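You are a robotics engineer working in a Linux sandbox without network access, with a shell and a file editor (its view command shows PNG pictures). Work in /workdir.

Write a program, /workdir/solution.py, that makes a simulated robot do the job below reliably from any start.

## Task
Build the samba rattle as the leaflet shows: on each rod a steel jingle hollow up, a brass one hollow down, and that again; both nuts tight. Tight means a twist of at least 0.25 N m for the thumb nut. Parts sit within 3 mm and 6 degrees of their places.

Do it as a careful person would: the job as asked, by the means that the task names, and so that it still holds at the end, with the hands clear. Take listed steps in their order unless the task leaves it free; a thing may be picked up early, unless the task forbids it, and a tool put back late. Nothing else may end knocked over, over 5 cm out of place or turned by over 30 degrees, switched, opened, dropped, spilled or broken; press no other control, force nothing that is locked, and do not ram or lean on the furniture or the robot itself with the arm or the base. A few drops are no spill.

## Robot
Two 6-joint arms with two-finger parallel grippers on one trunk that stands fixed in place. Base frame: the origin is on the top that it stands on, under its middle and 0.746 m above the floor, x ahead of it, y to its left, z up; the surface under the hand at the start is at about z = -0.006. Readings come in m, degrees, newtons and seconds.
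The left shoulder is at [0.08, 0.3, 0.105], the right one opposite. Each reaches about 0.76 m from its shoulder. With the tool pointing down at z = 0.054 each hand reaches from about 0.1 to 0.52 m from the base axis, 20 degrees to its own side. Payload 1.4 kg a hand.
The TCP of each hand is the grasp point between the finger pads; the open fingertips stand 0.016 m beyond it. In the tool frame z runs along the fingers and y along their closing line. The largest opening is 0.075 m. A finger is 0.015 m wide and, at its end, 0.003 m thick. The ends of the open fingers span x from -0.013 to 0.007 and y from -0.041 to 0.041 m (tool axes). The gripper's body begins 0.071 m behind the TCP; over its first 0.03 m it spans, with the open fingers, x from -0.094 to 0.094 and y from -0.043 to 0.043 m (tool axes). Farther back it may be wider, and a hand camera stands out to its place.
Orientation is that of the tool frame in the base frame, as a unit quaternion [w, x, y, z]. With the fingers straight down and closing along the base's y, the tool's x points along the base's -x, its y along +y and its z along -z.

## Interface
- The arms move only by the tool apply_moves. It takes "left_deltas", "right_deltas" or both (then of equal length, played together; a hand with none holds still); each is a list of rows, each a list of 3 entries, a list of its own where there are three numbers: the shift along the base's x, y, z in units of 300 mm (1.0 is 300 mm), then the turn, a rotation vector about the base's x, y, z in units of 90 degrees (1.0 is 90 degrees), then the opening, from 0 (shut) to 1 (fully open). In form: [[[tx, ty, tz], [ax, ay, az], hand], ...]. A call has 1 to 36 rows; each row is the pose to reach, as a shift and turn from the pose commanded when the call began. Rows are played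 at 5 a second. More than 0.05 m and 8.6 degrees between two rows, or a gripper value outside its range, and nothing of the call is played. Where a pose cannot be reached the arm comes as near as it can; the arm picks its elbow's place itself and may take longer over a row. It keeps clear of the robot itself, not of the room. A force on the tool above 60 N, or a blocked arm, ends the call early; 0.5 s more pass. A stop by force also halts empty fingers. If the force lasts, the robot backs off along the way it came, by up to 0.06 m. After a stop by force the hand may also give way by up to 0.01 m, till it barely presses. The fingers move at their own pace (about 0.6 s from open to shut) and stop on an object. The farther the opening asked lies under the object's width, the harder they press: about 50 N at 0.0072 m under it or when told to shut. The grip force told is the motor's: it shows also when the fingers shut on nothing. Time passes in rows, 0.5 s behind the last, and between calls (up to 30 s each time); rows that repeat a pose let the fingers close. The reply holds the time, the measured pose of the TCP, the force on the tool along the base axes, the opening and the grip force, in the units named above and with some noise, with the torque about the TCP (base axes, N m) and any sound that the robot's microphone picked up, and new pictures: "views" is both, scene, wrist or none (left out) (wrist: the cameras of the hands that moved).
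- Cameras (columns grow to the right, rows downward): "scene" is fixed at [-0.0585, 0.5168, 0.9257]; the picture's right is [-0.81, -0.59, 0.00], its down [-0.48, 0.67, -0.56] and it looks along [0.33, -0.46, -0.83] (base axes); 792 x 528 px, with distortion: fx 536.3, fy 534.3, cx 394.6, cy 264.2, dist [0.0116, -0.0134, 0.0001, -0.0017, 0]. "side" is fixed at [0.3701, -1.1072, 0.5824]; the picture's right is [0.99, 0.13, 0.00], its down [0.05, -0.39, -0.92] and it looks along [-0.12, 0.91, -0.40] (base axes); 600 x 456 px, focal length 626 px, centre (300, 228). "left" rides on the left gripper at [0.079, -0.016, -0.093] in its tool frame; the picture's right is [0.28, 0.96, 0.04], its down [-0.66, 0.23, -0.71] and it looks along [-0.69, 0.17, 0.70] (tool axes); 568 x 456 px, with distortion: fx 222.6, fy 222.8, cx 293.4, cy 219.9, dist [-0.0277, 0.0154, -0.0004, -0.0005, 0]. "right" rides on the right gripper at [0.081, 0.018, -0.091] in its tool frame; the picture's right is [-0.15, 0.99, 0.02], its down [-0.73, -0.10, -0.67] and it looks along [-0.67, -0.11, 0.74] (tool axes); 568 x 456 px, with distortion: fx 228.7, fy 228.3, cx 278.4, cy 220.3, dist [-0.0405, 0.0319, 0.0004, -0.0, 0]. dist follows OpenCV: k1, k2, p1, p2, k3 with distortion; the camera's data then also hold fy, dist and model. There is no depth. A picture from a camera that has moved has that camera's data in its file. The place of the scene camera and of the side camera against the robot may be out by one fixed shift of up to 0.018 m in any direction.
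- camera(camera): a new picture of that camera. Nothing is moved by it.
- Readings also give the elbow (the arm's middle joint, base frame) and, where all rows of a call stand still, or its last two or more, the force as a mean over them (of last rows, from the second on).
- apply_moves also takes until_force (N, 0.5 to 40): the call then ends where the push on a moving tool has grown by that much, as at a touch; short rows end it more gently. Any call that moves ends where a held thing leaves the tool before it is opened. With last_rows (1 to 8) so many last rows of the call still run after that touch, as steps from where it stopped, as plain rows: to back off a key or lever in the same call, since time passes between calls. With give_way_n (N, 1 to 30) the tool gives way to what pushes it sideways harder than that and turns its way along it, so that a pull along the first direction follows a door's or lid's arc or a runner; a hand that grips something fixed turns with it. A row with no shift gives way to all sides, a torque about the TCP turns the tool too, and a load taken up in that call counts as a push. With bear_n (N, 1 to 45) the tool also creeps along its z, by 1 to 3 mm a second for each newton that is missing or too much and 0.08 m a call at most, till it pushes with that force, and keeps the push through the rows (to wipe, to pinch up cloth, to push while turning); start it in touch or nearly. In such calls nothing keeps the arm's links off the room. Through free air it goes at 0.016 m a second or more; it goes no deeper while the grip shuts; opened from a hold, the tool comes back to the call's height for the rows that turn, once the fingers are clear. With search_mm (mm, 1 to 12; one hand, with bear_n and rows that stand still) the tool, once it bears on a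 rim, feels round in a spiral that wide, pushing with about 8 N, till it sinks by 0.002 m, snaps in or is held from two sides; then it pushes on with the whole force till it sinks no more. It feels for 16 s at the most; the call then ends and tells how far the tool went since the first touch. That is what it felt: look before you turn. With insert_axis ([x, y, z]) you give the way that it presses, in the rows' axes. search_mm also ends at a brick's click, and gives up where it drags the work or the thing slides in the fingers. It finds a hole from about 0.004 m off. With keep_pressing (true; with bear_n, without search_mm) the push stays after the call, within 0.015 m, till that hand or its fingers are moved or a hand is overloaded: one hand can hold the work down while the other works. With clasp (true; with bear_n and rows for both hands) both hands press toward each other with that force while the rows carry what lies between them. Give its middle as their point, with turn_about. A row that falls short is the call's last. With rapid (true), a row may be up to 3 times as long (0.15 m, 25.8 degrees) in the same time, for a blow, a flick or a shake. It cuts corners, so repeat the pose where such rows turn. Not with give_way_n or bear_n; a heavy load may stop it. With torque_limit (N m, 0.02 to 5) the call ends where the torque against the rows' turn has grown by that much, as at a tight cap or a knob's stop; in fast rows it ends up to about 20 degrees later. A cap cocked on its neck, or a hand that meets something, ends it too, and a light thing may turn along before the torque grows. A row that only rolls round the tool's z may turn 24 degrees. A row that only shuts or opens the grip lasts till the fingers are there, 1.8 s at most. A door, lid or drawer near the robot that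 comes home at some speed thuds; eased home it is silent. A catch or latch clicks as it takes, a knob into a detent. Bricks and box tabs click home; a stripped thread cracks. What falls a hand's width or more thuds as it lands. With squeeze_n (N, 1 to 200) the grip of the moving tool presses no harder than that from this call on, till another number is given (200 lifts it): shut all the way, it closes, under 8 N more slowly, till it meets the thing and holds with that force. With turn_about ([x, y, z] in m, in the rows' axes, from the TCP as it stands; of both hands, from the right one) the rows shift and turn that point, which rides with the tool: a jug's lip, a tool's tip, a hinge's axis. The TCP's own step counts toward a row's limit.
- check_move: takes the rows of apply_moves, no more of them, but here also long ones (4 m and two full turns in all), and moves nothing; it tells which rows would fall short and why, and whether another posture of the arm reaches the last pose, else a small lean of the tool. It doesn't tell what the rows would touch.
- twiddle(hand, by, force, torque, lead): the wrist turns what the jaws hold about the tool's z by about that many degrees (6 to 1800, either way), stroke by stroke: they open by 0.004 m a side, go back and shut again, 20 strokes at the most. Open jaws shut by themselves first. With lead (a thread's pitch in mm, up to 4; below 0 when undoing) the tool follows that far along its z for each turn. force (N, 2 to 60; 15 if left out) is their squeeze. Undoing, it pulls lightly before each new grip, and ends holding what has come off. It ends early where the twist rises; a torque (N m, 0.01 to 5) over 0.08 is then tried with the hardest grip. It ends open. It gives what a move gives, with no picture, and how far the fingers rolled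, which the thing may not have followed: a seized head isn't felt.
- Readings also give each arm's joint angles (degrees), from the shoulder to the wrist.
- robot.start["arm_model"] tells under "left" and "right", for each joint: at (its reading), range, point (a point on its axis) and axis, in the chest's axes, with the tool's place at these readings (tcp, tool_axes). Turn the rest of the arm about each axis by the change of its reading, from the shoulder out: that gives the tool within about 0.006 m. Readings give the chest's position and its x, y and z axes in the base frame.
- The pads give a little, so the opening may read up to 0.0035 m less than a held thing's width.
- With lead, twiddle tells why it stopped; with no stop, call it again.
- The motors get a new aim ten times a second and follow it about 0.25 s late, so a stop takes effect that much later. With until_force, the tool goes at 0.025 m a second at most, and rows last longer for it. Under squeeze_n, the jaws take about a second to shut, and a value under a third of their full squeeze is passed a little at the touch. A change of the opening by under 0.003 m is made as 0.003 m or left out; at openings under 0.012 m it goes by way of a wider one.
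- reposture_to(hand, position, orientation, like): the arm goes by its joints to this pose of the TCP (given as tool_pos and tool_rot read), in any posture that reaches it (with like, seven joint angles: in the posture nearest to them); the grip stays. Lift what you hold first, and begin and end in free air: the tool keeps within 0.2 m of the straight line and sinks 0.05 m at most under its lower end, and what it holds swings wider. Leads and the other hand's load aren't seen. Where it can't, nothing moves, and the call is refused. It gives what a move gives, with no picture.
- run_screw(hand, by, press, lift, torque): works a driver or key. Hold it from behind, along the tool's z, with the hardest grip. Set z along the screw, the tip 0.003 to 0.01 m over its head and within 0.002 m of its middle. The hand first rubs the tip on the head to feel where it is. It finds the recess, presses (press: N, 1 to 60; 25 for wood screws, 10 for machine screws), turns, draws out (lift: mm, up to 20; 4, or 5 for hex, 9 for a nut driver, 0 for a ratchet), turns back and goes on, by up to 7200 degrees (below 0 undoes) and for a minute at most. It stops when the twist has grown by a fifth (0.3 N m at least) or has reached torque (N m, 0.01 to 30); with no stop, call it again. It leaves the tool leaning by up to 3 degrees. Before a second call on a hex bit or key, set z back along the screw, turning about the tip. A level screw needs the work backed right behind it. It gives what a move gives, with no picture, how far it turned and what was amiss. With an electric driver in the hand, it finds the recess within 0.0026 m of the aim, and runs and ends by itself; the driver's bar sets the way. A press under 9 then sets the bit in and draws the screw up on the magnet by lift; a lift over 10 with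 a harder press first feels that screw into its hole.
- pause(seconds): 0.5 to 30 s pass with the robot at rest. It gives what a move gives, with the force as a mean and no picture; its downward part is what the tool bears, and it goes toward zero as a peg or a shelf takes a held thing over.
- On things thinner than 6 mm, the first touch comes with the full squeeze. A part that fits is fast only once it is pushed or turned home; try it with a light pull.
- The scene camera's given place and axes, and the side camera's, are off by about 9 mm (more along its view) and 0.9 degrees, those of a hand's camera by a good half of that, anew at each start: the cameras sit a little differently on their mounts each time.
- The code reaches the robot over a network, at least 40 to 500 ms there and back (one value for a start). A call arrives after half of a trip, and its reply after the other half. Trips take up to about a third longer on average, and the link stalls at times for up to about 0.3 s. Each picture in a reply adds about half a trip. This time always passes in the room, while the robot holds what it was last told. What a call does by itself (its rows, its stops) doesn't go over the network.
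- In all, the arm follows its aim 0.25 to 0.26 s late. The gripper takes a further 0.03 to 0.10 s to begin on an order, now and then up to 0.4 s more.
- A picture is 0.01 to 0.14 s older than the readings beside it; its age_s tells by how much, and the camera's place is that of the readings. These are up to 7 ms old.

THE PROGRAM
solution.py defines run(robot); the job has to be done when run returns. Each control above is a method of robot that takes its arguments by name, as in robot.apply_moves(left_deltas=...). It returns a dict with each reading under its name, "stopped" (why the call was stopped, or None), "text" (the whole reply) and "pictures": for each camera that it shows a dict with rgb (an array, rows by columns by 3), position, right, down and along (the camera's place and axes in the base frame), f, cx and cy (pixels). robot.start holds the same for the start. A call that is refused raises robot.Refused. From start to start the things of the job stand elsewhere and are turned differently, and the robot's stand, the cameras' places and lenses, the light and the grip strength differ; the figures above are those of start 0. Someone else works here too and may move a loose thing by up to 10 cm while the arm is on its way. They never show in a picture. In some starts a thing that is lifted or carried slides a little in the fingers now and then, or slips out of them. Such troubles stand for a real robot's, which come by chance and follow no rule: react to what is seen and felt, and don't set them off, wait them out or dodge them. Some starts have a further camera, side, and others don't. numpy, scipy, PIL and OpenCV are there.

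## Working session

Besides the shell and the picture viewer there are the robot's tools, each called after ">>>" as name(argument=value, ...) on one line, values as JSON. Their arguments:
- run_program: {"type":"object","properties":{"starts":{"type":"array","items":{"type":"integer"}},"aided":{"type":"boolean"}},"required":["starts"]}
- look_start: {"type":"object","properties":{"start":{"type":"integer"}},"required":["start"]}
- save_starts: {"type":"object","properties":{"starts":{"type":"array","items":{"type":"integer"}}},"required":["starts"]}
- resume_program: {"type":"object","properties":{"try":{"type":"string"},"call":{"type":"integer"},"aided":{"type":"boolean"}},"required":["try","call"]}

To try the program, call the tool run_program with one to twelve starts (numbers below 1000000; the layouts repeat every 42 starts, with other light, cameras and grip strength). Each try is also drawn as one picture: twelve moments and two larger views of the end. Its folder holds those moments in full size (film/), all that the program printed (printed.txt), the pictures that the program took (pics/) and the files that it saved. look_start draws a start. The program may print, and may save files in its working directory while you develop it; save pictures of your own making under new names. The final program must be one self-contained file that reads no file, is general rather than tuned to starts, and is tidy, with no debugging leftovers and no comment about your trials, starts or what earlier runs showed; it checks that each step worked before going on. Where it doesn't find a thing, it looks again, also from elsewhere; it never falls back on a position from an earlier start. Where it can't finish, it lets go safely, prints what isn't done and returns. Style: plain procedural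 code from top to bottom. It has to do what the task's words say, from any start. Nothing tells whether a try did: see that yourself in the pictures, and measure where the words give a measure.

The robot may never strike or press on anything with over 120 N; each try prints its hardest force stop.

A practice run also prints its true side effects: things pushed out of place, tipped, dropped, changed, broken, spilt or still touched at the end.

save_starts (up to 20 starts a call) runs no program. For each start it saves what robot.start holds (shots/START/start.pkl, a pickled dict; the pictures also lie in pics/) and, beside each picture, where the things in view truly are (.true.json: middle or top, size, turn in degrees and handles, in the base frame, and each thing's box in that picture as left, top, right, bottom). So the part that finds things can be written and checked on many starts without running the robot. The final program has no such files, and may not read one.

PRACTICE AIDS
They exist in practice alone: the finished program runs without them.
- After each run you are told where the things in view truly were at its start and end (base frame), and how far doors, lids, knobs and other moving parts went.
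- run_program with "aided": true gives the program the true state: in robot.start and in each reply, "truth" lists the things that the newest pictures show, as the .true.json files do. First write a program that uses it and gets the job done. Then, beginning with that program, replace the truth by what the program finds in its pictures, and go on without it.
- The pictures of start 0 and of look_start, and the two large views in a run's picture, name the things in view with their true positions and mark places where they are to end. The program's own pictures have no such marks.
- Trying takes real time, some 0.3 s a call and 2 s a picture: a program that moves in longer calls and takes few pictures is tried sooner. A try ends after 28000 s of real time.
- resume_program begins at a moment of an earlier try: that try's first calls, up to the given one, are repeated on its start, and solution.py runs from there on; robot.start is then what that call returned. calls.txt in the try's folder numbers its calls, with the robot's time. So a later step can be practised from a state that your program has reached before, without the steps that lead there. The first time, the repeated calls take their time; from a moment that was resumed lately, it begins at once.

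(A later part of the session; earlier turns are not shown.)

View /workdir/runs/027_start147/film.png

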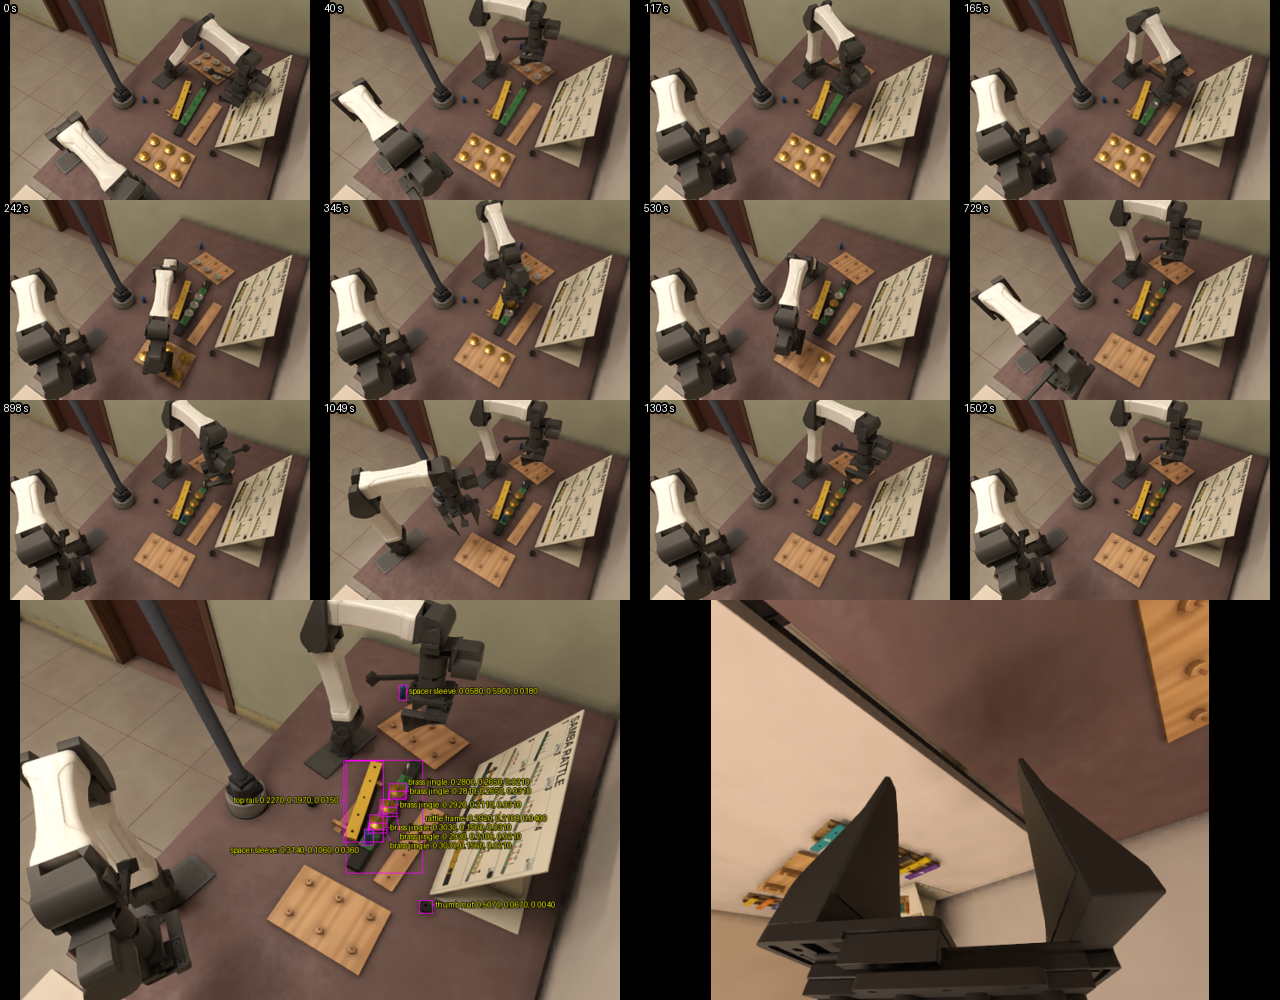

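```bash
cd /workdir && cat src/50_find.py
```

```text
# ---------------------------------------------------------------- finding things

SURVEY = DEG * np.array([
    [0, 0, 88, 85, 90, 0], [-20, -12, 104, 76, 90, 20], [-20, -10, 98, 85, 80, 110], [45, -5, 92, 85, 80, 95],
    [45, 12, 78, 84, 100, 30], [55, -12, 100, 78, 90, -5], [70, 0, 88, 85, 80, -50], [55, 0, 88, 85, 105, -110],
    [15, 0, 88, 85, 105, -115], [-10, -5, 92, 85, 78, -85], [25, 5, 80, 82, 90, -25], [0, 5, 82, 85, 100, 50],
    [0, -24, 110, 85, 90, 0]])
LEANS = {"steel": (0, 180, 20, 45), "brass": (0, 180, 20, 45), "sleeve": (0, 90), "rail": [0], "nut": (0, 90, 180)}


def best_views(views, place, count=5):
    """The nearest views that show this place."""
    around = carry(pose(place[:3, 3]), ring(16, 0, count=6))[None]
    showing = [view for view in views if sample(view.mask, pixels(view, around)).all()]
    return sorted(showing, key=lambda view: norm(view.camera[:3, 3] - place[:3, 3]))[:count]


def resting_poses(kind, place):
    """The ways in which a part can lie at a place, on the table or on a board."""
    turns = [(heading(place[:3, 0]), tilt) for tilt in LEANS[kind] if tilt % 180 == 0]
    turns += [(turn * DEG, tilt) for tilt in LEANS[kind] if tilt % 180
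              for turn in range(0, 180 if kind == "sleeve" else 360, 15 if tilt == 90 else 40)]
    lying = [tilted(place[:3, 3], turn, tilt * DEG) for turn, tilt in turns]
    return [raised(way, floor * MM - underside(kind, way)) for way in lying for floor in (0, 8)]


def play_of(kind, place):
    """How far a resting part may be from where it is guessed."""
    turn = 15 if kind == "nut" else 2
    if kind in JINGLES:
        return leeway(3, 1.5, 2 if np.sin(lean(place)) < 0.1 else 8, turn)
    if np.sin(lean(place)) > 0.7:
        return np.array([1.5 * MM, 3 * MM, 3 * MM, 8 * DEG, 0.5 * DEG, turn * DEG])
    return leeway(3, 1.5, 0.2, turn)


def fitted_near(views, kind, guesses, most, step=2):
    """The pose of a resting part within so many mm of one of the guesses, and how well it is borne out."""
    shape, fits = SHAPES[kind], []
    for guess in guesses[0], searched(views, shape, guesses, level_shifts(most, step)):
        place, support = fitted(views, shape, guess, play_of(kind, guess))
        fits.append((place, (support + np.mean([on_edges(view, shape, place) for view in views])) / 2))
    return max(fits, key=lambda fit: fit[1])


def on_peg(kind, place):
    return kind in JINGLES and abs(place[2, 3] - STORED_AT[kind]) < 3 * MM and lean(place) < 8 * DEG


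def hole_contrast(view, kind, place):
    """How much the spot where a jingle's hole should be stands out from all around it. In a bowl it is fainter."""
    middles = SHAPES[kind][0][1].mean(axis=0) + level_shifts(1, 1)[:, None]
    spots = pixels(view, carry(place, middles + np.vstack([np.zeros(3), ring(4.5, 0, count=8)])))
    colours = np.log(sample(view.image, spots) + 10)
    colours = colours - 0.6 * colours.mean(axis=2, keepdims=True)
    return norm(colours[:, 1:] - colours[:, :1]).min(axis=1).max() + 0.1 * (middles[0, 0, 2] * place[2, 2] < 0)


def which_way_up(views, kind, place):
    """A jingle's outline is the same either way up, but off its peg its hole tells."""
    if kind not in JINGLES or on_peg(kind, place):
        return place
    return max(place, place @ pose(axes=rot([np.pi, 0, 0])),
               key=lambda way: sum(hole_contrast(view, kind, way) for view in views))


def settle(views, kind, place):
    """How a part lies near a place, and how well the views bear that out."""
    stored, support = fitted_near(views, kind, [place], 24 if kind == "sleeve" else 6)
    likely = abs(stored[2, 3] - place[2, 3]) < 3 * MM
    if support < 0.68 or not likely:
        other, other_support = fitted_near(views, kind, resting_poses(kind, place), 24 if kind == "sleeve" else 12)
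        if other_support > support + 0.1 * likely:
            return which_way_up(views, kind, other), other_support
    return which_way_up(views, kind, stored), support


def find(shop, views, kind, count):
    """The poses of up to so many loose parts of a kind."""
    found, pins = [], [shop.frame @ pose([x * MM, 0, 0]) for x in RODS + POSTS]
    for lift in (0, -13 * MM):
        for place in candidates(views, kind, shop.table > -25 * MM, lift):
            near, sure = best_views(views, place, 8 if kind == "rail" else 5), [fit[0] for fit in found if fit[1] > 0.6]
            if near and len(sure) < count and all(apart(place, other) > 18 * MM for other in sure):
                place, support = settle(near, kind, place)
                note("find", kind, place[:3, 3] / MM, round(lean(place) / DEG), round(support, 2))  # dev
                doubts = [apart(place, other) < 12 * MM for other in shop.empty + [part.place for part in shop.loose]]
                if support > 0.42 and all(apart(place, pin) > 8 * MM for pin in pins):
                    found.append((place, support - 0.2 * sum(doubts)))
    places = []
    for place, _ in sorted(found, key=lambda fit: -fit[1]):
        if all(apart(place, other) > 16 * MM for other in places):
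            places.append(place)
    return places[:count]


def find_frame(shop, views, guesses, along, across):
    """Find the frame within so many mm of one of the guesses, and give its pose as these views have it."""
    shape, best = assembly(shop.built), (None, 0.25)
    shifts = corners(np.arange(-along, along + 1, 2), np.arange(-across, across + 1), [0])
    for guess in guesses:
        near = best_views(views, guess, 8) or views
        guess = searched(near, shape, [guess], shifts @ guess[:3, :3].T)
        best = max(best, fitted(near, shape, guess, leeway(2, 1.2, 0.25, 1)), key=lambda fit: fit[1])
    place = best[0]
    require(place is not None, "the frame is not where it was")
    note("frame", step_between(shop.frame, place) * SHOW, round(best[1], 2))  # dev
    sketch(views[-1], (list(shop.built), place))  # dev
    shop.frame = pose(place[:3, 3] * [1, 1, 0], rot(UP * heading(place[:3, 0])))
    return place


def seek_frame(shop, views):
    """Find the frame where it was or, from many views, anywhere: by its bar or by the rail on top of it."""
    places = [shop.frame] if shop.built else []
    if len(views) > 1:
        places += candidates(views, "frame")[:2]
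        if any(part.kind == "rail" for part in shop.built):
            places += candidates(views, "rail", lift=50 * MM)[:2]
    turned = [place @ pose(axes=rot(UP * np.pi * (place[:3, 0] @ shop.frame[:3, 0] < 0))) for place in places]
    return find_frame(shop, views, [at_height(place, 0) for place in turned], 20, 8)


def missing(shop):
    """How many parts of each kind are still to go on the frame."""
    return Counter(COUNT) - Counter(part.kind for part in shop.built)


def take_stock(shop, views):
    """Find the frame and all the parts that are still to go on it."""
    shop.bare, shop.loose = bare_map(views), []
    seek_frame(shop, views)
    for kind, count in missing(shop).items():
        shop.loose += [SimpleNamespace(kind=kind, place=place) for place in find(shop, views, kind, count)]


def sweep(arm, closely=False):
    """Pictures of the table all round one arm; for a close search also from between the usual places."""
    views = []
    for joints, following in zip(SURVEY, np.roll(SURVEY, -1, axis=0)):
        for share in (0, 0.5) if closely else [0]:
            follow(arm, [joints + share * (following - joints)])
            views.append(look(arm))
    follow(arm, [FOLDED])
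    return views


def open_shop(robot):
    """What is known about the arms and the things, before the first look."""
    arms = [make_arm(robot, side) for side in ("left", "right")]
    arms[0].other, arms[1].other = arms[1], arms[0]
    return SimpleNamespace(robot=robot, arms=arms, frame=pose(axes=rot(UP * np.pi / 2)),
                           built=[], loose=[], pegs=[], empty=[], failed=[], tight=0)


def survey(shop):
    """Look over the table with both hands, learn the arms' errors and find all the parts."""
    arms, robot = shop.arms, shop.robot
    views = [make_view(arm, robot.start["pictures"][arm.side]) for arm in arms]
    follow(arms[1], [SURVEY[0], FOLDED])
    for arm in arms:
        views += sweep(arm)
        own = [view for view in views if view.arm is arm]
        find_mount(arm, own)
        rough_calibration(arm, own)
    fine_calibration(arms, views)
    shop.table = table_map(views)
    take_stock(shop, views)
    shop.pegs = [part.place for part in shop.loose if on_peg(part.kind, part.place)]
```

```bash
cd /workdir && cat src/47_fine.py; cat dev/harness.py
```

```text
def blended(views, height, image_of):
    """One map from many views, each cell mostly from the views nearest to it."""
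    total, weights = 0, 1e-9
    for view in views:
        image, mask = from_above(view, height, image_of(view), view.mask)
        weight = mask * cv2.resize(norm(MAP[2::5, 2::5] - view.camera[:3, 3]) ** -6, None, fx=5, fy=5)
        total, weights = total + image * weight, weights + weight
    return np.where(weights > 1e-9, total / weights, np.nan).astype(np.float32)


def candidates(views, kind, region=True, lift=0):
    """Likely poses for parts of a kind, the likeliest first: where the map has their colour and shape."""
    if kind in ("frame", "rail"):
        rim = np.vstack([corners(np.linspace(-118, 118, 10), (-17, 17), [0]), corners((-125, 125), (-8, 0, 8), [0])])
        outward = np.where(np.abs(rim) >= [125 * MM, 17 * MM, 1], np.sign(rim), 0)
        turns = np.arange(0, 180, 2) * DEG
    else:
        rim = ring(BODIES[kind][0, 0] / MM, 0, count=16)
        outward, turns = unit(rim), [0]
    for view in views:
        view.likeness.clear()
    level = blended(views, max(STORED_AT[kind], 12 * MM) + lift, lambda view: likeness(view, kind))
    plain = np.nan_to_num(level, nan=np.nanmedian(level))
    cells = np.flatnonzero((cv2.morphologyEx(plain, cv2.MORPH_GRADIENT, np.ones((25, 25))) > 0.3) & region)
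    scores, headings = np.zeros(level.size), np.zeros(level.size)
    for turn in turns:
        inner, outer = [np.round((rim + side * outward) @ rot(-UP * turn) / CELL).astype(int) @ [1, level.shape[1], 0]
                        for side in (-5 * MM, 7 * MM)]
        score = np.mean([np.nan_to_num(level.take(cells + a, mode="clip") - level.take(cells + b, mode="clip"),
                                       nan=0.1).clip(-0.5, 0.5) for a, b in zip(inner, outer)], axis=0) * 2
        better = score > scores[cells]
        scores[cells[better]], headings[cells[better]] = score[better], turn
    scores = cv2.GaussianBlur(scores.reshape(level.shape), (0, 0), 0.8).ravel()
    places, found = MAP.reshape(-1, 3), []
    while scores.max() > 0.4 and len(found) < 12:
        best = scores.argmax()
        found.append(pose(places[best] + UP * STORED_AT[kind], rot(UP * headings[best])))
        found[-1][3, 0] = scores[best] * 1e-12  # dev
        scores[norm(places - places[best]) < max(1.5 * norm(rim).max(), 20 * MM)] = 0
    return found


def fine_calibration(arms, views):
    """Fit the arms' errors, together with the places of the larger parts, to those parts' edges."""
    kinds, guesses = zip(*[(kind, place) for kind, count in (("frame", 1), ("rail", 1), ("steel", 6), ("brass", 6))
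                           for place in candidates(views, kind)[:count]])
    places, expected = list(guesses), [arm.errors for arm in arms]
    spread = np.concatenate([ERROR_SPREAD] * 2 + [
        leeway(10, 0.1, 0.05, 3) if kind == "frame" else leeway(10, 0.5, 1, 3) for kind in kinds])
    for reach in (12, 9, 6, 4, 3, 3, 2, 2):
        rows = []
        for view in views:
            arm, column = view.arm, 18 * (view.arm is arms[1])
            twists = np.array([step_between(view.tool, true_pose(arm, view.joints, arm.errors + 1e-6 * one)) / 1e-6
                               for one in np.eye(18)])
            for index, (kind, place) in enumerate(zip(kinds, places)):
                if norm(place[:3, 3] - view.camera[:3, 3]) < 0.48:
                    terms = edge_terms(view, SHAPES[kind], place, reach)[0] * 0.4
                    shifts = twists[:, :3] + np.cross(twists[:, 3:], place[:3, 3] - view.tool[:3, 3])
                    row = np.zeros((len(terms), len(spread) + 1))
                    row[:, column:column + 18] = -terms[:, :6] @ np.c_[shifts, twists[:, 3:]].T
                    row[:, 36 + 6 * index:42 + 6 * index], row[:, -1] = terms[:, :6], terms[:, 6]
                    rows.append(row)
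        straying = [arm.errors - errors for arm, errors in zip(arms, expected)] + list(map(step_between, guesses, places))
        step = best_step(np.vstack(rows), np.concatenate(straying), spread)
        for arm, change in zip(arms, step[:36].reshape(2, 18)):
            arm.errors = arm.errors + change
        places = list(map(nudged, places, step[36:].reshape(-1, 6)))
        for view in views:
            place_view(view)
    arms[0].dbg = kinds, guesses, places, np.vstack(rows)[:, -1]  # dev


# ---- dev harness
import pickle as _pk, time as _tm
_LOG=[]
class _Rec:
    def __init__(s,r):
        s._r=r;s.start=r.start;s.Refused=r.Refused;s.n=0;s._note('start',{},r.start)
    def _note(s,name,kw,r):
        _LOG.append((name,kw,{k:(v if k!='pictures' else {c:{a:b for a,b in p.items() if a!='rgb'} for c,p in v.items()}) for k,v in r.items()}))
    def __getattr__(s,name):
        if name.startswith('__'): raise AttributeError(name)
        def f(**kw):
            s.n+=1
            try: r=getattr(s._r,name)(**kw)
            except s.Refused as e:
                _LOG.append((name,kw,{'refused':str(e),'pictures':{}}));raise
            s._note(name,kw,r)
            if r.get('stopped') or 'out of reach' in r['text']: note('!!',name,r.get('stopped'),[v for k,v in r.items() if 'out of reach' in k])
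            for k,v in r.items():
                if 'sound' in k or 'heard' in k: note('!! sound',v)
            return r
        return f
_run=run
def run(robot):
    global _R
    _R=_Rec(robot)
    try: _run(_R)
    finally:
        if type(robot).__name__!='Replay': _pk.dump(_LOG,open('log.pkl','wb'))
        print('cpu',round(_tm.process_time()))
SHOW=np.repeat([1e3,1/DEG],3)
np.set_printoptions(precision=2,suppress=True,linewidth=200)
def note(*a): print(_R.n,*a,file=open('notes.txt','a'))
def sketch(view,*things):
    _LOG[-1][2]['sketch']=(view.arm.side,view.camera,view.tool,view.opening,view.joints,_LOG[-1][2].get('sketch',[()])[-1]+things)
def checkpoint(shop):
    for a in shop.arms: a.robot=None
    shop.robot=None;rep=[a.reply for a in shop.arms]
    for a in shop.arms: a.reply={k:v for k,v in a.reply.items() if k!='pictures'}
    _pk.dump(shop,open(f'shop{_R.n}.pkl','wb'));note('checkpoint')
    for a in shop.arms: a.robot=_R
    shop.robot=_R
def restore(robot):
    import zlib,base64
    shop=_pk.loads(zlib.decompress(base64.b64decode(_STATE)));shop.robot=robot;shop.table=shop.table.astype(np.float32)*0.004
    for a in shop.arms: a.robot=robot
    return shop
```

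```bash
cd /workdir && cat src/40_camera.py src/42_parts.py; ls dev
```

```text
# ---------------------------------------------------------------- the hand cameras

# The fingers' outlines as a hand's camera sees them, with y measured outward from the pad.
FINGERS = MM * np.array([
    [[-44.22, 0.39, -35.82], [-29.65, 0.48, -15.04], [-16.87, 0.06, 1.17], [-4.13, 0.07, 15.4], [7.35, 0.07, 15.25],
     [7.15, 2.66, 14.03], [7.39, 6.83, -11.09], [7.57, 7.54, -13.96], [8.41, 21.19, -49.31]],
    [[-37.38, 0.8, -25.74], [-26.84, 0.51, -9.09], [-17.51, -0.1, 1.18], [-4.59, -0.06, 15.93], [7.2, 0, 15.73],
     [6.29, 2.86, 14.77], [6.13, 7.45, -10.61], [6.32, 8.22, -13.28], [6.04, 23.13, -48.56]]])
FINGER_ROOT = MM * np.array([[12, 27, -66], [20, 27, -75], [20, 0, -75], [-60, 0, -62]])
PALM = MM * np.array([[-60, 70, -62], [-60, -70, -62], [10, -70, -140], [10, 70, -140]])


def finger_outline(arm, opening, side, root=False):
    points = FINGERS[0 if side == arm.mirror else 1]
    points = np.vstack([points, FINGER_ROOT]) if root else points
    return ((points + [0, opening / 2, 0]) * [1, side, 1])[::side]


def pixels(view, points):
    """Where points of the room lie in a picture."""
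    local = carry(inverse(view.camera), points)
    x, y = np.moveaxis(local[..., :2] / np.maximum(local[..., 2:], MM), -1, 0)
    k1, k2, p1, p2 = view.distortion[:4]
    r2 = np.minimum(x * x + y * y, 4)
    scale = 1 + k1 * r2 + k2 * r2 * r2 + 2 * np.clip(p1 * y + p2 * x, -0.1, 0.1)
    bent = np.stack([x * scale + p2 * r2, y * scale + p1 * r2], axis=-1)
    return np.clip(bent * np.diag(view.lens)[:2] + view.lens[:2, 2], -20000, 20000)


def sample(image, places, how=cv2.INTER_LINEAR):
    return cv2.remap(image, places.astype(np.float32), None, how)


def hand_mask(view, holding=False):
    """1 where the hand hides nothing. A held part is hidden by the camera's own side's finger at most."""
    mask = np.ones(view.image.shape[:2], np.uint8)
    shapes = [finger_outline(view.arm, view.opening, side, root=True) for side in (1, -1)
              if not holding or side * view.arm.mount[1, 3] > view.opening / 2]
    for shape in shapes + [PALM]:
        cv2.fillPoly(mask, [pixels(view, carry(view.tool, shape)).round().astype(np.int32)], 0)
    return cv2.erode(mask, np.ones((7, 7), np.uint8), borderValue=0)


def place_view(view):
    view.tool = true_pose(view.arm, view.joints)
    view.camera = view.tool @ view.arm.mount


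def make_view(arm, picture):
    view = SimpleNamespace(
        arm=arm, joints=arm.joints + arm.play, opening=arm.opening, likeness={},
        image=picture["rgb"].astype(np.float32) * arm.balance,
        lens=np.array([[picture["f"], 0, picture["cx"]], [0, picture.get("fy", picture["f"]), picture["cy"]],
                       [0, 0, 1]]),
        distortion=np.array(picture.get("dist", np.zeros(5)), float))
    place_view(view)
    view.mask = hand_mask(view)
    return view


def look(arm):
    return make_view(arm, arm.robot.camera(camera=arm.side)["pictures"][arm.side])


def beads(view, line):
    """Points along a line of corners, a few pixels apart, with their pixels and the normals there."""
    lengths = norm(np.diff(unit(line - view.camera[:3, 3]), axis=0)) * view.lens[0, 0]
    at = np.interp(np.arange(1, lengths.sum(), 3), np.r_[0, np.cumsum(lengths)], np.arange(len(line)))
    way = np.diff(line, axis=0)[at.astype(int)]
    points = line[at.astype(int)] + way * (at % 1)[:, None]
    places = pixels(view, points)
    along = unit(pixels(view, points + 0.1 * MM * unit(way)) - places)
    return points, places, along[:, ::-1] * [1, -1]


def edge_offsets(image, places, normals, reach):
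    """How far along each normal the nearest clear edge lies, and how strong it is.

    In an image of one channel, only edges that fall along the normal count.
    """
    steps = np.arange(-reach - 1, reach + 1.01, 0.5)
    line = places[:, None] + steps[:, None] * normals[:, None]
    aside = normals[:, None, ::-1] * [0.8, -0.8]
    profile = sum(sample(image, line + k * aside, cv2.INTER_CUBIC) for k in (-1, 0, 1)) / 3
    slope = (profile[:, :-3] + profile[:, 1:-2] - profile[:, 2:-1] - profile[:, 3:]) / 2
    slope = norm(slope) if slope.ndim == 3 else slope
    steps = steps[2:-3] + 0.25
    before, here, after = slope[:, :-2], slope[:, 1:-1], slope[:, 2:]
    peaks = here * (here >= before) * (here >= after)
    best = np.arange(len(places)), np.argmax(peaks * np.exp(-0.5 * (steps / reach) ** 2), axis=1)
    bend = np.minimum(before[best] - 2 * here[best] + after[best], -1e-9)
    return steps[best[1]] + 0.25 * np.clip((before[best] - after[best]) / bend, -1, 1), peaks[best]


def edge_slopes(view, points, normals, about):
    """How far outline points move along their normals as their body shifts, and turns about a point."""
    places = pixels(view, points)
    slopes = np.stack([((pixels(view, points + 1e-6 * axis) - places) * normals).sum(axis=1) / 1e-6
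                       for axis in np.eye(3)], axis=1)
    return np.hstack([slopes, np.cross(points - about, slopes)])


def edge_weights(offsets, reach):
    return 2 / np.hypot(1, offsets / (0.2 * reach))


def best_step(terms, straying, spread):
    """The least-squares step for rows of weighted slopes and misses, with a pull back to the expected."""
    slopes = terms[:, :-1] * spread
    return spread * np.linalg.solve(slopes.T @ slopes + np.eye(len(spread)),
                                    slopes.T @ terms[:, -1] - straying / spread)


def find_mount(arm, views):
    """Find how the camera sits on the hand and what its colour cast is, from the dark grey fingers."""
    view = SimpleNamespace(**vars(views[0]))
    view.camera = arm.mount
    image = np.mean([other.image for other in views], axis=0)
    outlines = [finger_outline(arm, view.opening, side) for side in (1, -1)]
    points, _, normals = map(np.vstack, zip(*[beads(view, line) for line in outlines]))
    shade = cv2.GaussianBlur(np.log(image.mean(axis=2) + 5), (0, 0), 1.5)
    shifts, scores = MM * np.array(list(product(np.arange(-18, 18.1, 1.2), repeat=3))), []
    for some in np.array_split(shifts, 31):
        places = pixels(view, points[::3] - some[:, None])
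        contrast = sample(shade, places + 2 * normals[::3]) - sample(shade, places - 2 * normals[::3])
        scores.extend(np.clip(contrast, -0.15, 0.3).sum(axis=1))
    view.camera = pose(shifts[np.argmax(scores)]) @ arm.mount
    for reach in (5, 4, 3, 2, 2, 2):
        points, places, normals = map(np.vstack, zip(*[beads(view, line) for line in outlines]))
        offsets, strength = edge_offsets(-image.mean(axis=2), places, normals, reach)
        inside = np.all((places > 8) & (places < np.array(shade.shape[::-1]) - 8), axis=1)
        weights = edge_weights(offsets, reach) * (strength > 3) * inside
        terms = np.c_[-edge_slopes(view, points, normals, view.camera[:3, 3]), offsets] * weights[:, None]
        view.camera = nudged(view.camera, best_step(terms, step_between(arm.mount, view.camera),
                                                    np.repeat([5 * MM, 0.4 * DEG], 3)))
    grey = np.median(sample(image, (places - 5 * normals)[None, inside])[0], axis=0)
    arm.mount, arm.balance = view.camera, grey.mean() / grey
    for view in views:
        view.image = view.image * arm.balance
        place_view(view)
        view.mask = hand_mask(view)
    arm.dbg = np.median(np.abs(offsets))  # dev


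# ---------------------------------------------------------------- the parts

def ring(radius, *heights, x=0, count=36):
    angles = np.arange(count) * 2 * np.pi / count
    return MM * np.array([[x + radius * np.cos(a), radius * np.sin(a), z] for z in heights for a in angles])


def corners(xs, ys, zs):
    return MM * np.array(list(product(xs, ys, zs)))


RODS, POSTS = (-56, 0, 56), (-106, 106)    # in mm along the frame
JINGLES = ("steel", "brass")
COUNT = {"steel": 6, "brass": 6, "sleeve": 2, "rail": 1, "nut": 2}

# A part is drawn from convex pieces, from the top down, each in its colour or as a mere mark.
SHAPES = {
    "frame": [("mark", ring(2.89, 72, 87.3, x=x)) for x in POSTS]
    + [("frame", corners([x], (-15, 15), [17.3])) for x in (-124.7, 124.7)]
    + [("frame", corners((-150, 150), (-17.55, 17.55), (0, 16.9)))],
    "rail": [("mark", ring(3.5 if x in POSTS else 2.85, 5, x=x)) for x in RODS + POSTS]
    + [("rail", corners((-125.1, 125.1), (-16.14, 16.14), (-4.8, 5)))],
    "steel": [("mark", ring(2.75, -4.2)), ("steel", np.vstack([ring(21.88, -0.5, 0.5), ring(6, -5)])),
              ("mark", ring(2.75, -4.5))],
    "brass": [("mark", ring(2.7, 4.3)), ("brass", np.vstack([ring(21.75, -0.5, 0.5), ring(6, 5)])),
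              ("mark", ring(2.7, 4.2))],
    "sleeve": [("mark", ring(3.3, 22.3)), ("sleeve", ring(8.73, -22.5, 22.3)), ("mark", ring(3.3, -22.5))],
    "nut": [("mark", ring(3.1, 5.55)), ("nut", ring(12.95, -5.55, 5.55, count=12)), ("brass", ring(7.2, -10, -5.55)),
            ("mark", ring(3.1, -10))]}
BODIES = {kind: dict(shape)[kind] for kind, shape in SHAPES.items()}
STORED_AT = {"frame": 0, "rail": 19 * MM, "steel": 24.75 * MM, "brass": 17.6 * MM, "sleeve": 22.5 * MM, "nut": 10 * MM}


def underside(kind, place):
    """The height of a part's lowest point."""
    return min(carry(place, piece)[:, 2].min() for _, piece in SHAPES[kind])


def likeness(view, kind):
    """How much each pixel looks like this kind of part."""
    if kind not in view.likeness:
        red, green, blue = np.moveaxis(np.log(cv2.GaussianBlur(view.image, (0, 0), 0.7) + 3), -1, 0)
        bright = np.maximum(np.maximum(red, green), blue)
        red, blue = red - green, blue - green
        if kind == "frame":
            like = np.clip((np.minimum(-red, -1.8 * blue) - 0.1) / 0.4, 0, 1)
        elif kind in ("rail", "brass"):
            like = np.clip((np.minimum(red, 0) - blue - 0.4) / 0.45, 0, 1)
            glare = (view.image / view.arm.balance)[..., 1] > 235
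            like = np.where(glare & (kind == "brass"), cv2.dilate(like, np.ones((11, 11))), like)
        elif kind == "sleeve":
            like = np.clip((blue - 0.5 * red - 0.2) / 0.5, 0, 1)
        elif kind == "steel":
            pale = np.clip(3 - np.hypot(red, blue) / 0.14, 0, 1) * np.clip((bright - 3.7) / 0.5, 0, 1)
            like = pale * np.clip(0.85 - 4 * red + 1.9 * blue, 0, 1.3)
        else:
            like = -2 * np.maximum(bright, 3.0) - 3 * np.clip(np.abs(red), 0, 0.2)
        view.likeness[kind] = like.astype(np.float16)
    return view.likeness[kind].astype(np.float32)


def assembly(built):
    """The shape of the frame with these parts on it. Of a stack of jingles, only the top one shows."""
    stacks = {round(part.place[0, 3] / MM): part for part in built if part.kind in JINGLES}
    pieces = SHAPES["frame"] + [(colour, carry(part.place, piece)) for part in built for colour, piece in SHAPES[part.kind]
                                if part.kind not in JINGLES or any(part is top for top in stacks.values())]
    for x in RODS:
        foot = stacks[x].place[2, 3] / MM + 5 * (stacks[x].kind == "brass") if x in stacks else 18
        pieces.append(("mark", ring(2, foot, 71.5, x=x, count=12)))
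    return sorted(pieces, key=lambda piece: -piece[1][:, 2].max())


def silhouettes(view, shape, place):
    """For each piece that shows: its colour, and points, pixels and outward normals along its outline."""
    found, mask = [], view.mask.copy()
    for colour, piece in shape[::1 if (inverse(place) @ view.camera)[2, 3] > 0 else -1]:
        rays = unit(carry(inverse(view.camera) @ place, piece))
        middle = rays.mean(axis=0)
        if middle[2] > 0.1:
            flat = rays[:, :2] / (rays @ middle)[:, None]
            order = cv2.convexHull(flat.astype(np.float32), returnPoints=False)[:, 0]
            points, places, normals = beads(view, carry(place, piece[np.r_[order, order[0]]]))
            spots = np.clip(places.round(), 0, np.array(mask.shape[::-1]) - 1).astype(np.int32)
            x, y, z = carry(inverse(view.tool), points).T
            in_pad = (np.abs(y) > view.opening / 2 - MM) & (x < 9 * MM) & (z < 18 * MM) & (z - x < 23 * MM)
            on_handle = np.abs(carry(inverse(place), points)[:, 0]) > 125.5 * MM
            ahead = carry(inverse(view.camera), points)[:, 2] > 10 * MM
            shown = (mask[spots[:, 1], spots[:, 0]] > 0) & ahead & ~in_pad & ~on_handle
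            if shown.any():
                found.append((colour, points[shown], places[shown], normals[shown]))
                cv2.polylines(cv2.fillPoly(mask, [spots], 0), [spots], True, 0, 5)
    return found


def edge_terms(view, shape, place, reach):
    """Weighted slopes and misses of a shape's edges in a view, and which points of its outline fit."""
    terms, fitting = [np.zeros((0, 7))], [np.zeros(0, bool)]
    for colour, points, places, normals in silhouettes(view, shape, place):
        if colour != "mark" or reach <= 3:
            image = view.image if reach <= 3 else 60 * likeness(view, colour)
            offsets, strength = edge_offsets(image, places, normals, reach)
            clear = strength > (4 if colour == "nut" else 8)
            if colour != "mark":
                inner, outer = sample(likeness(view, colour), places + (offsets + [[-2], [2]])[..., None] * normals)
                fitting.append(clear & (inner - outer > 0.2) & (np.abs(offsets) < 1))
                clear = clear * np.where(inner - outer > 0.2, 1, 0.7 * (colour in ("steel", "nut") and reach <= 3))
            weights = edge_weights(offsets, reach) * clear
            terms.append(np.c_[edge_slopes(view, points, normals, place[:3, 3]), offsets] * weights[:, None])
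    return np.vstack(terms), np.concatenate(fitting)


def fitted(views, shape, guess, spread):
    """The pose that fits a shape's edges best, and the share of its outline that is borne out.

    The spread tells how far off the guess may be, along and about the shape's own axes.
    """
    place, axes = guess, np.kron(np.eye(2), guess[:3, :3])
    for reach in (3, 3, 3, 2, 2, 2, 2):
        terms, fitting = map(np.concatenate, zip(*[edge_terms(view, shape, place, reach) for view in views]))
        terms[:, :6] = terms[:, :6] @ axes
        place = nudged(place, axes @ best_step(terms, step_between(guess, place) @ axes, spread))
    return place, fitting.sum() / (len(fitting) + 4)


def on_edges(view, shape, place):
    """The share of a shape's outlines and marks that lies right on edges, whatever their colours."""
    hits = [np.zeros(4)]
    for colour, _, places, normals in silhouettes(view, shape, place):
        offsets, strength = edge_offsets(view.image, places, normals, 2)
        hits.append((strength > (4 if colour == "nut" else 8)) * np.exp(-2 * offsets ** 2))
    return np.concatenate(hits).mean()


def leeway(across, up, tilt, turn):
    return np.array([across * MM, across * MM, up * MM, tilt * DEG, tilt * DEG, turn * DEG])


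def searched(views, shape, guesses, shifts):
    """Of the guessed poses and their shifts, the one whose outlines lie best on edges in the pictures."""
    results = []
    for guess in guesses:
        score, count = np.zeros(len(shifts)), 4
        for view in views:
            for colour, points, _, normals in silhouettes(view, shape, guess):
                every = len(points) // 80 + 1
                places = pixels(view, points[::every] + shifts[:, None])
                inner, outer = places - 1.7 * normals[::every], places + 1.7 * normals[::every]
                ratio = (sample(view.image, inner) + 10) / (sample(view.image, outer) + 10)
                evidence = norm(np.log(ratio)).clip(0, 0.5) * 0.6
                if colour != "mark":
                    like = likeness(view, colour)
                    evidence += (sample(like, inner) - sample(like, outer)).clip(-0.3, 0.5)
                score += (evidence * sample(view.mask, places)).sum(axis=1)
                count += places.shape[1]
        score = score / count - 0.5 * norm(shifts)
        results.append((score.max(), pose(shifts[score.argmax()]) @ guess))
    return max(results, key=lambda result: result[0])[1]


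def level_shifts(most, step=2):
    return corners(np.arange(-most, most + 0.1, step), np.arange(-most, most + 0.1, step), [0])
ba1.pkl
ba1.py
ba2.pkl
ba2.py
bench.py
cache
calls.py
costs.py
drops.py
drops_m.py
e1.py
e2.py
e3.py
ed.py
feas.py
find_eval.py
finger.pkl
fingerfit.py
fingerfit2.py
fr.py
harness.py
held_data.py
held_eval.py
held_eval2.py
held_eval3.py
ins.py
jobs.py
kin.py
lag.py
lib0.py
lib1.py
lo.py
m_drop.py
m_first.py
m_flip.py
m_fric.py
m_nut0.py
m_nut1.py
m_nut2.py
m_nut3.py
m_nut4.py
m_one.py
m_probe.py
m_survey.py
mkposes.py
mkshops.py
mont.py
n.sh
part_eval.py
pecks.py
pecks2.py
pics.py
poses.pkl
reg.py
replay.py
sk.py
slips.py
state.py
t0.py
topdown.py
truths.py
vis0.py
why.py
```

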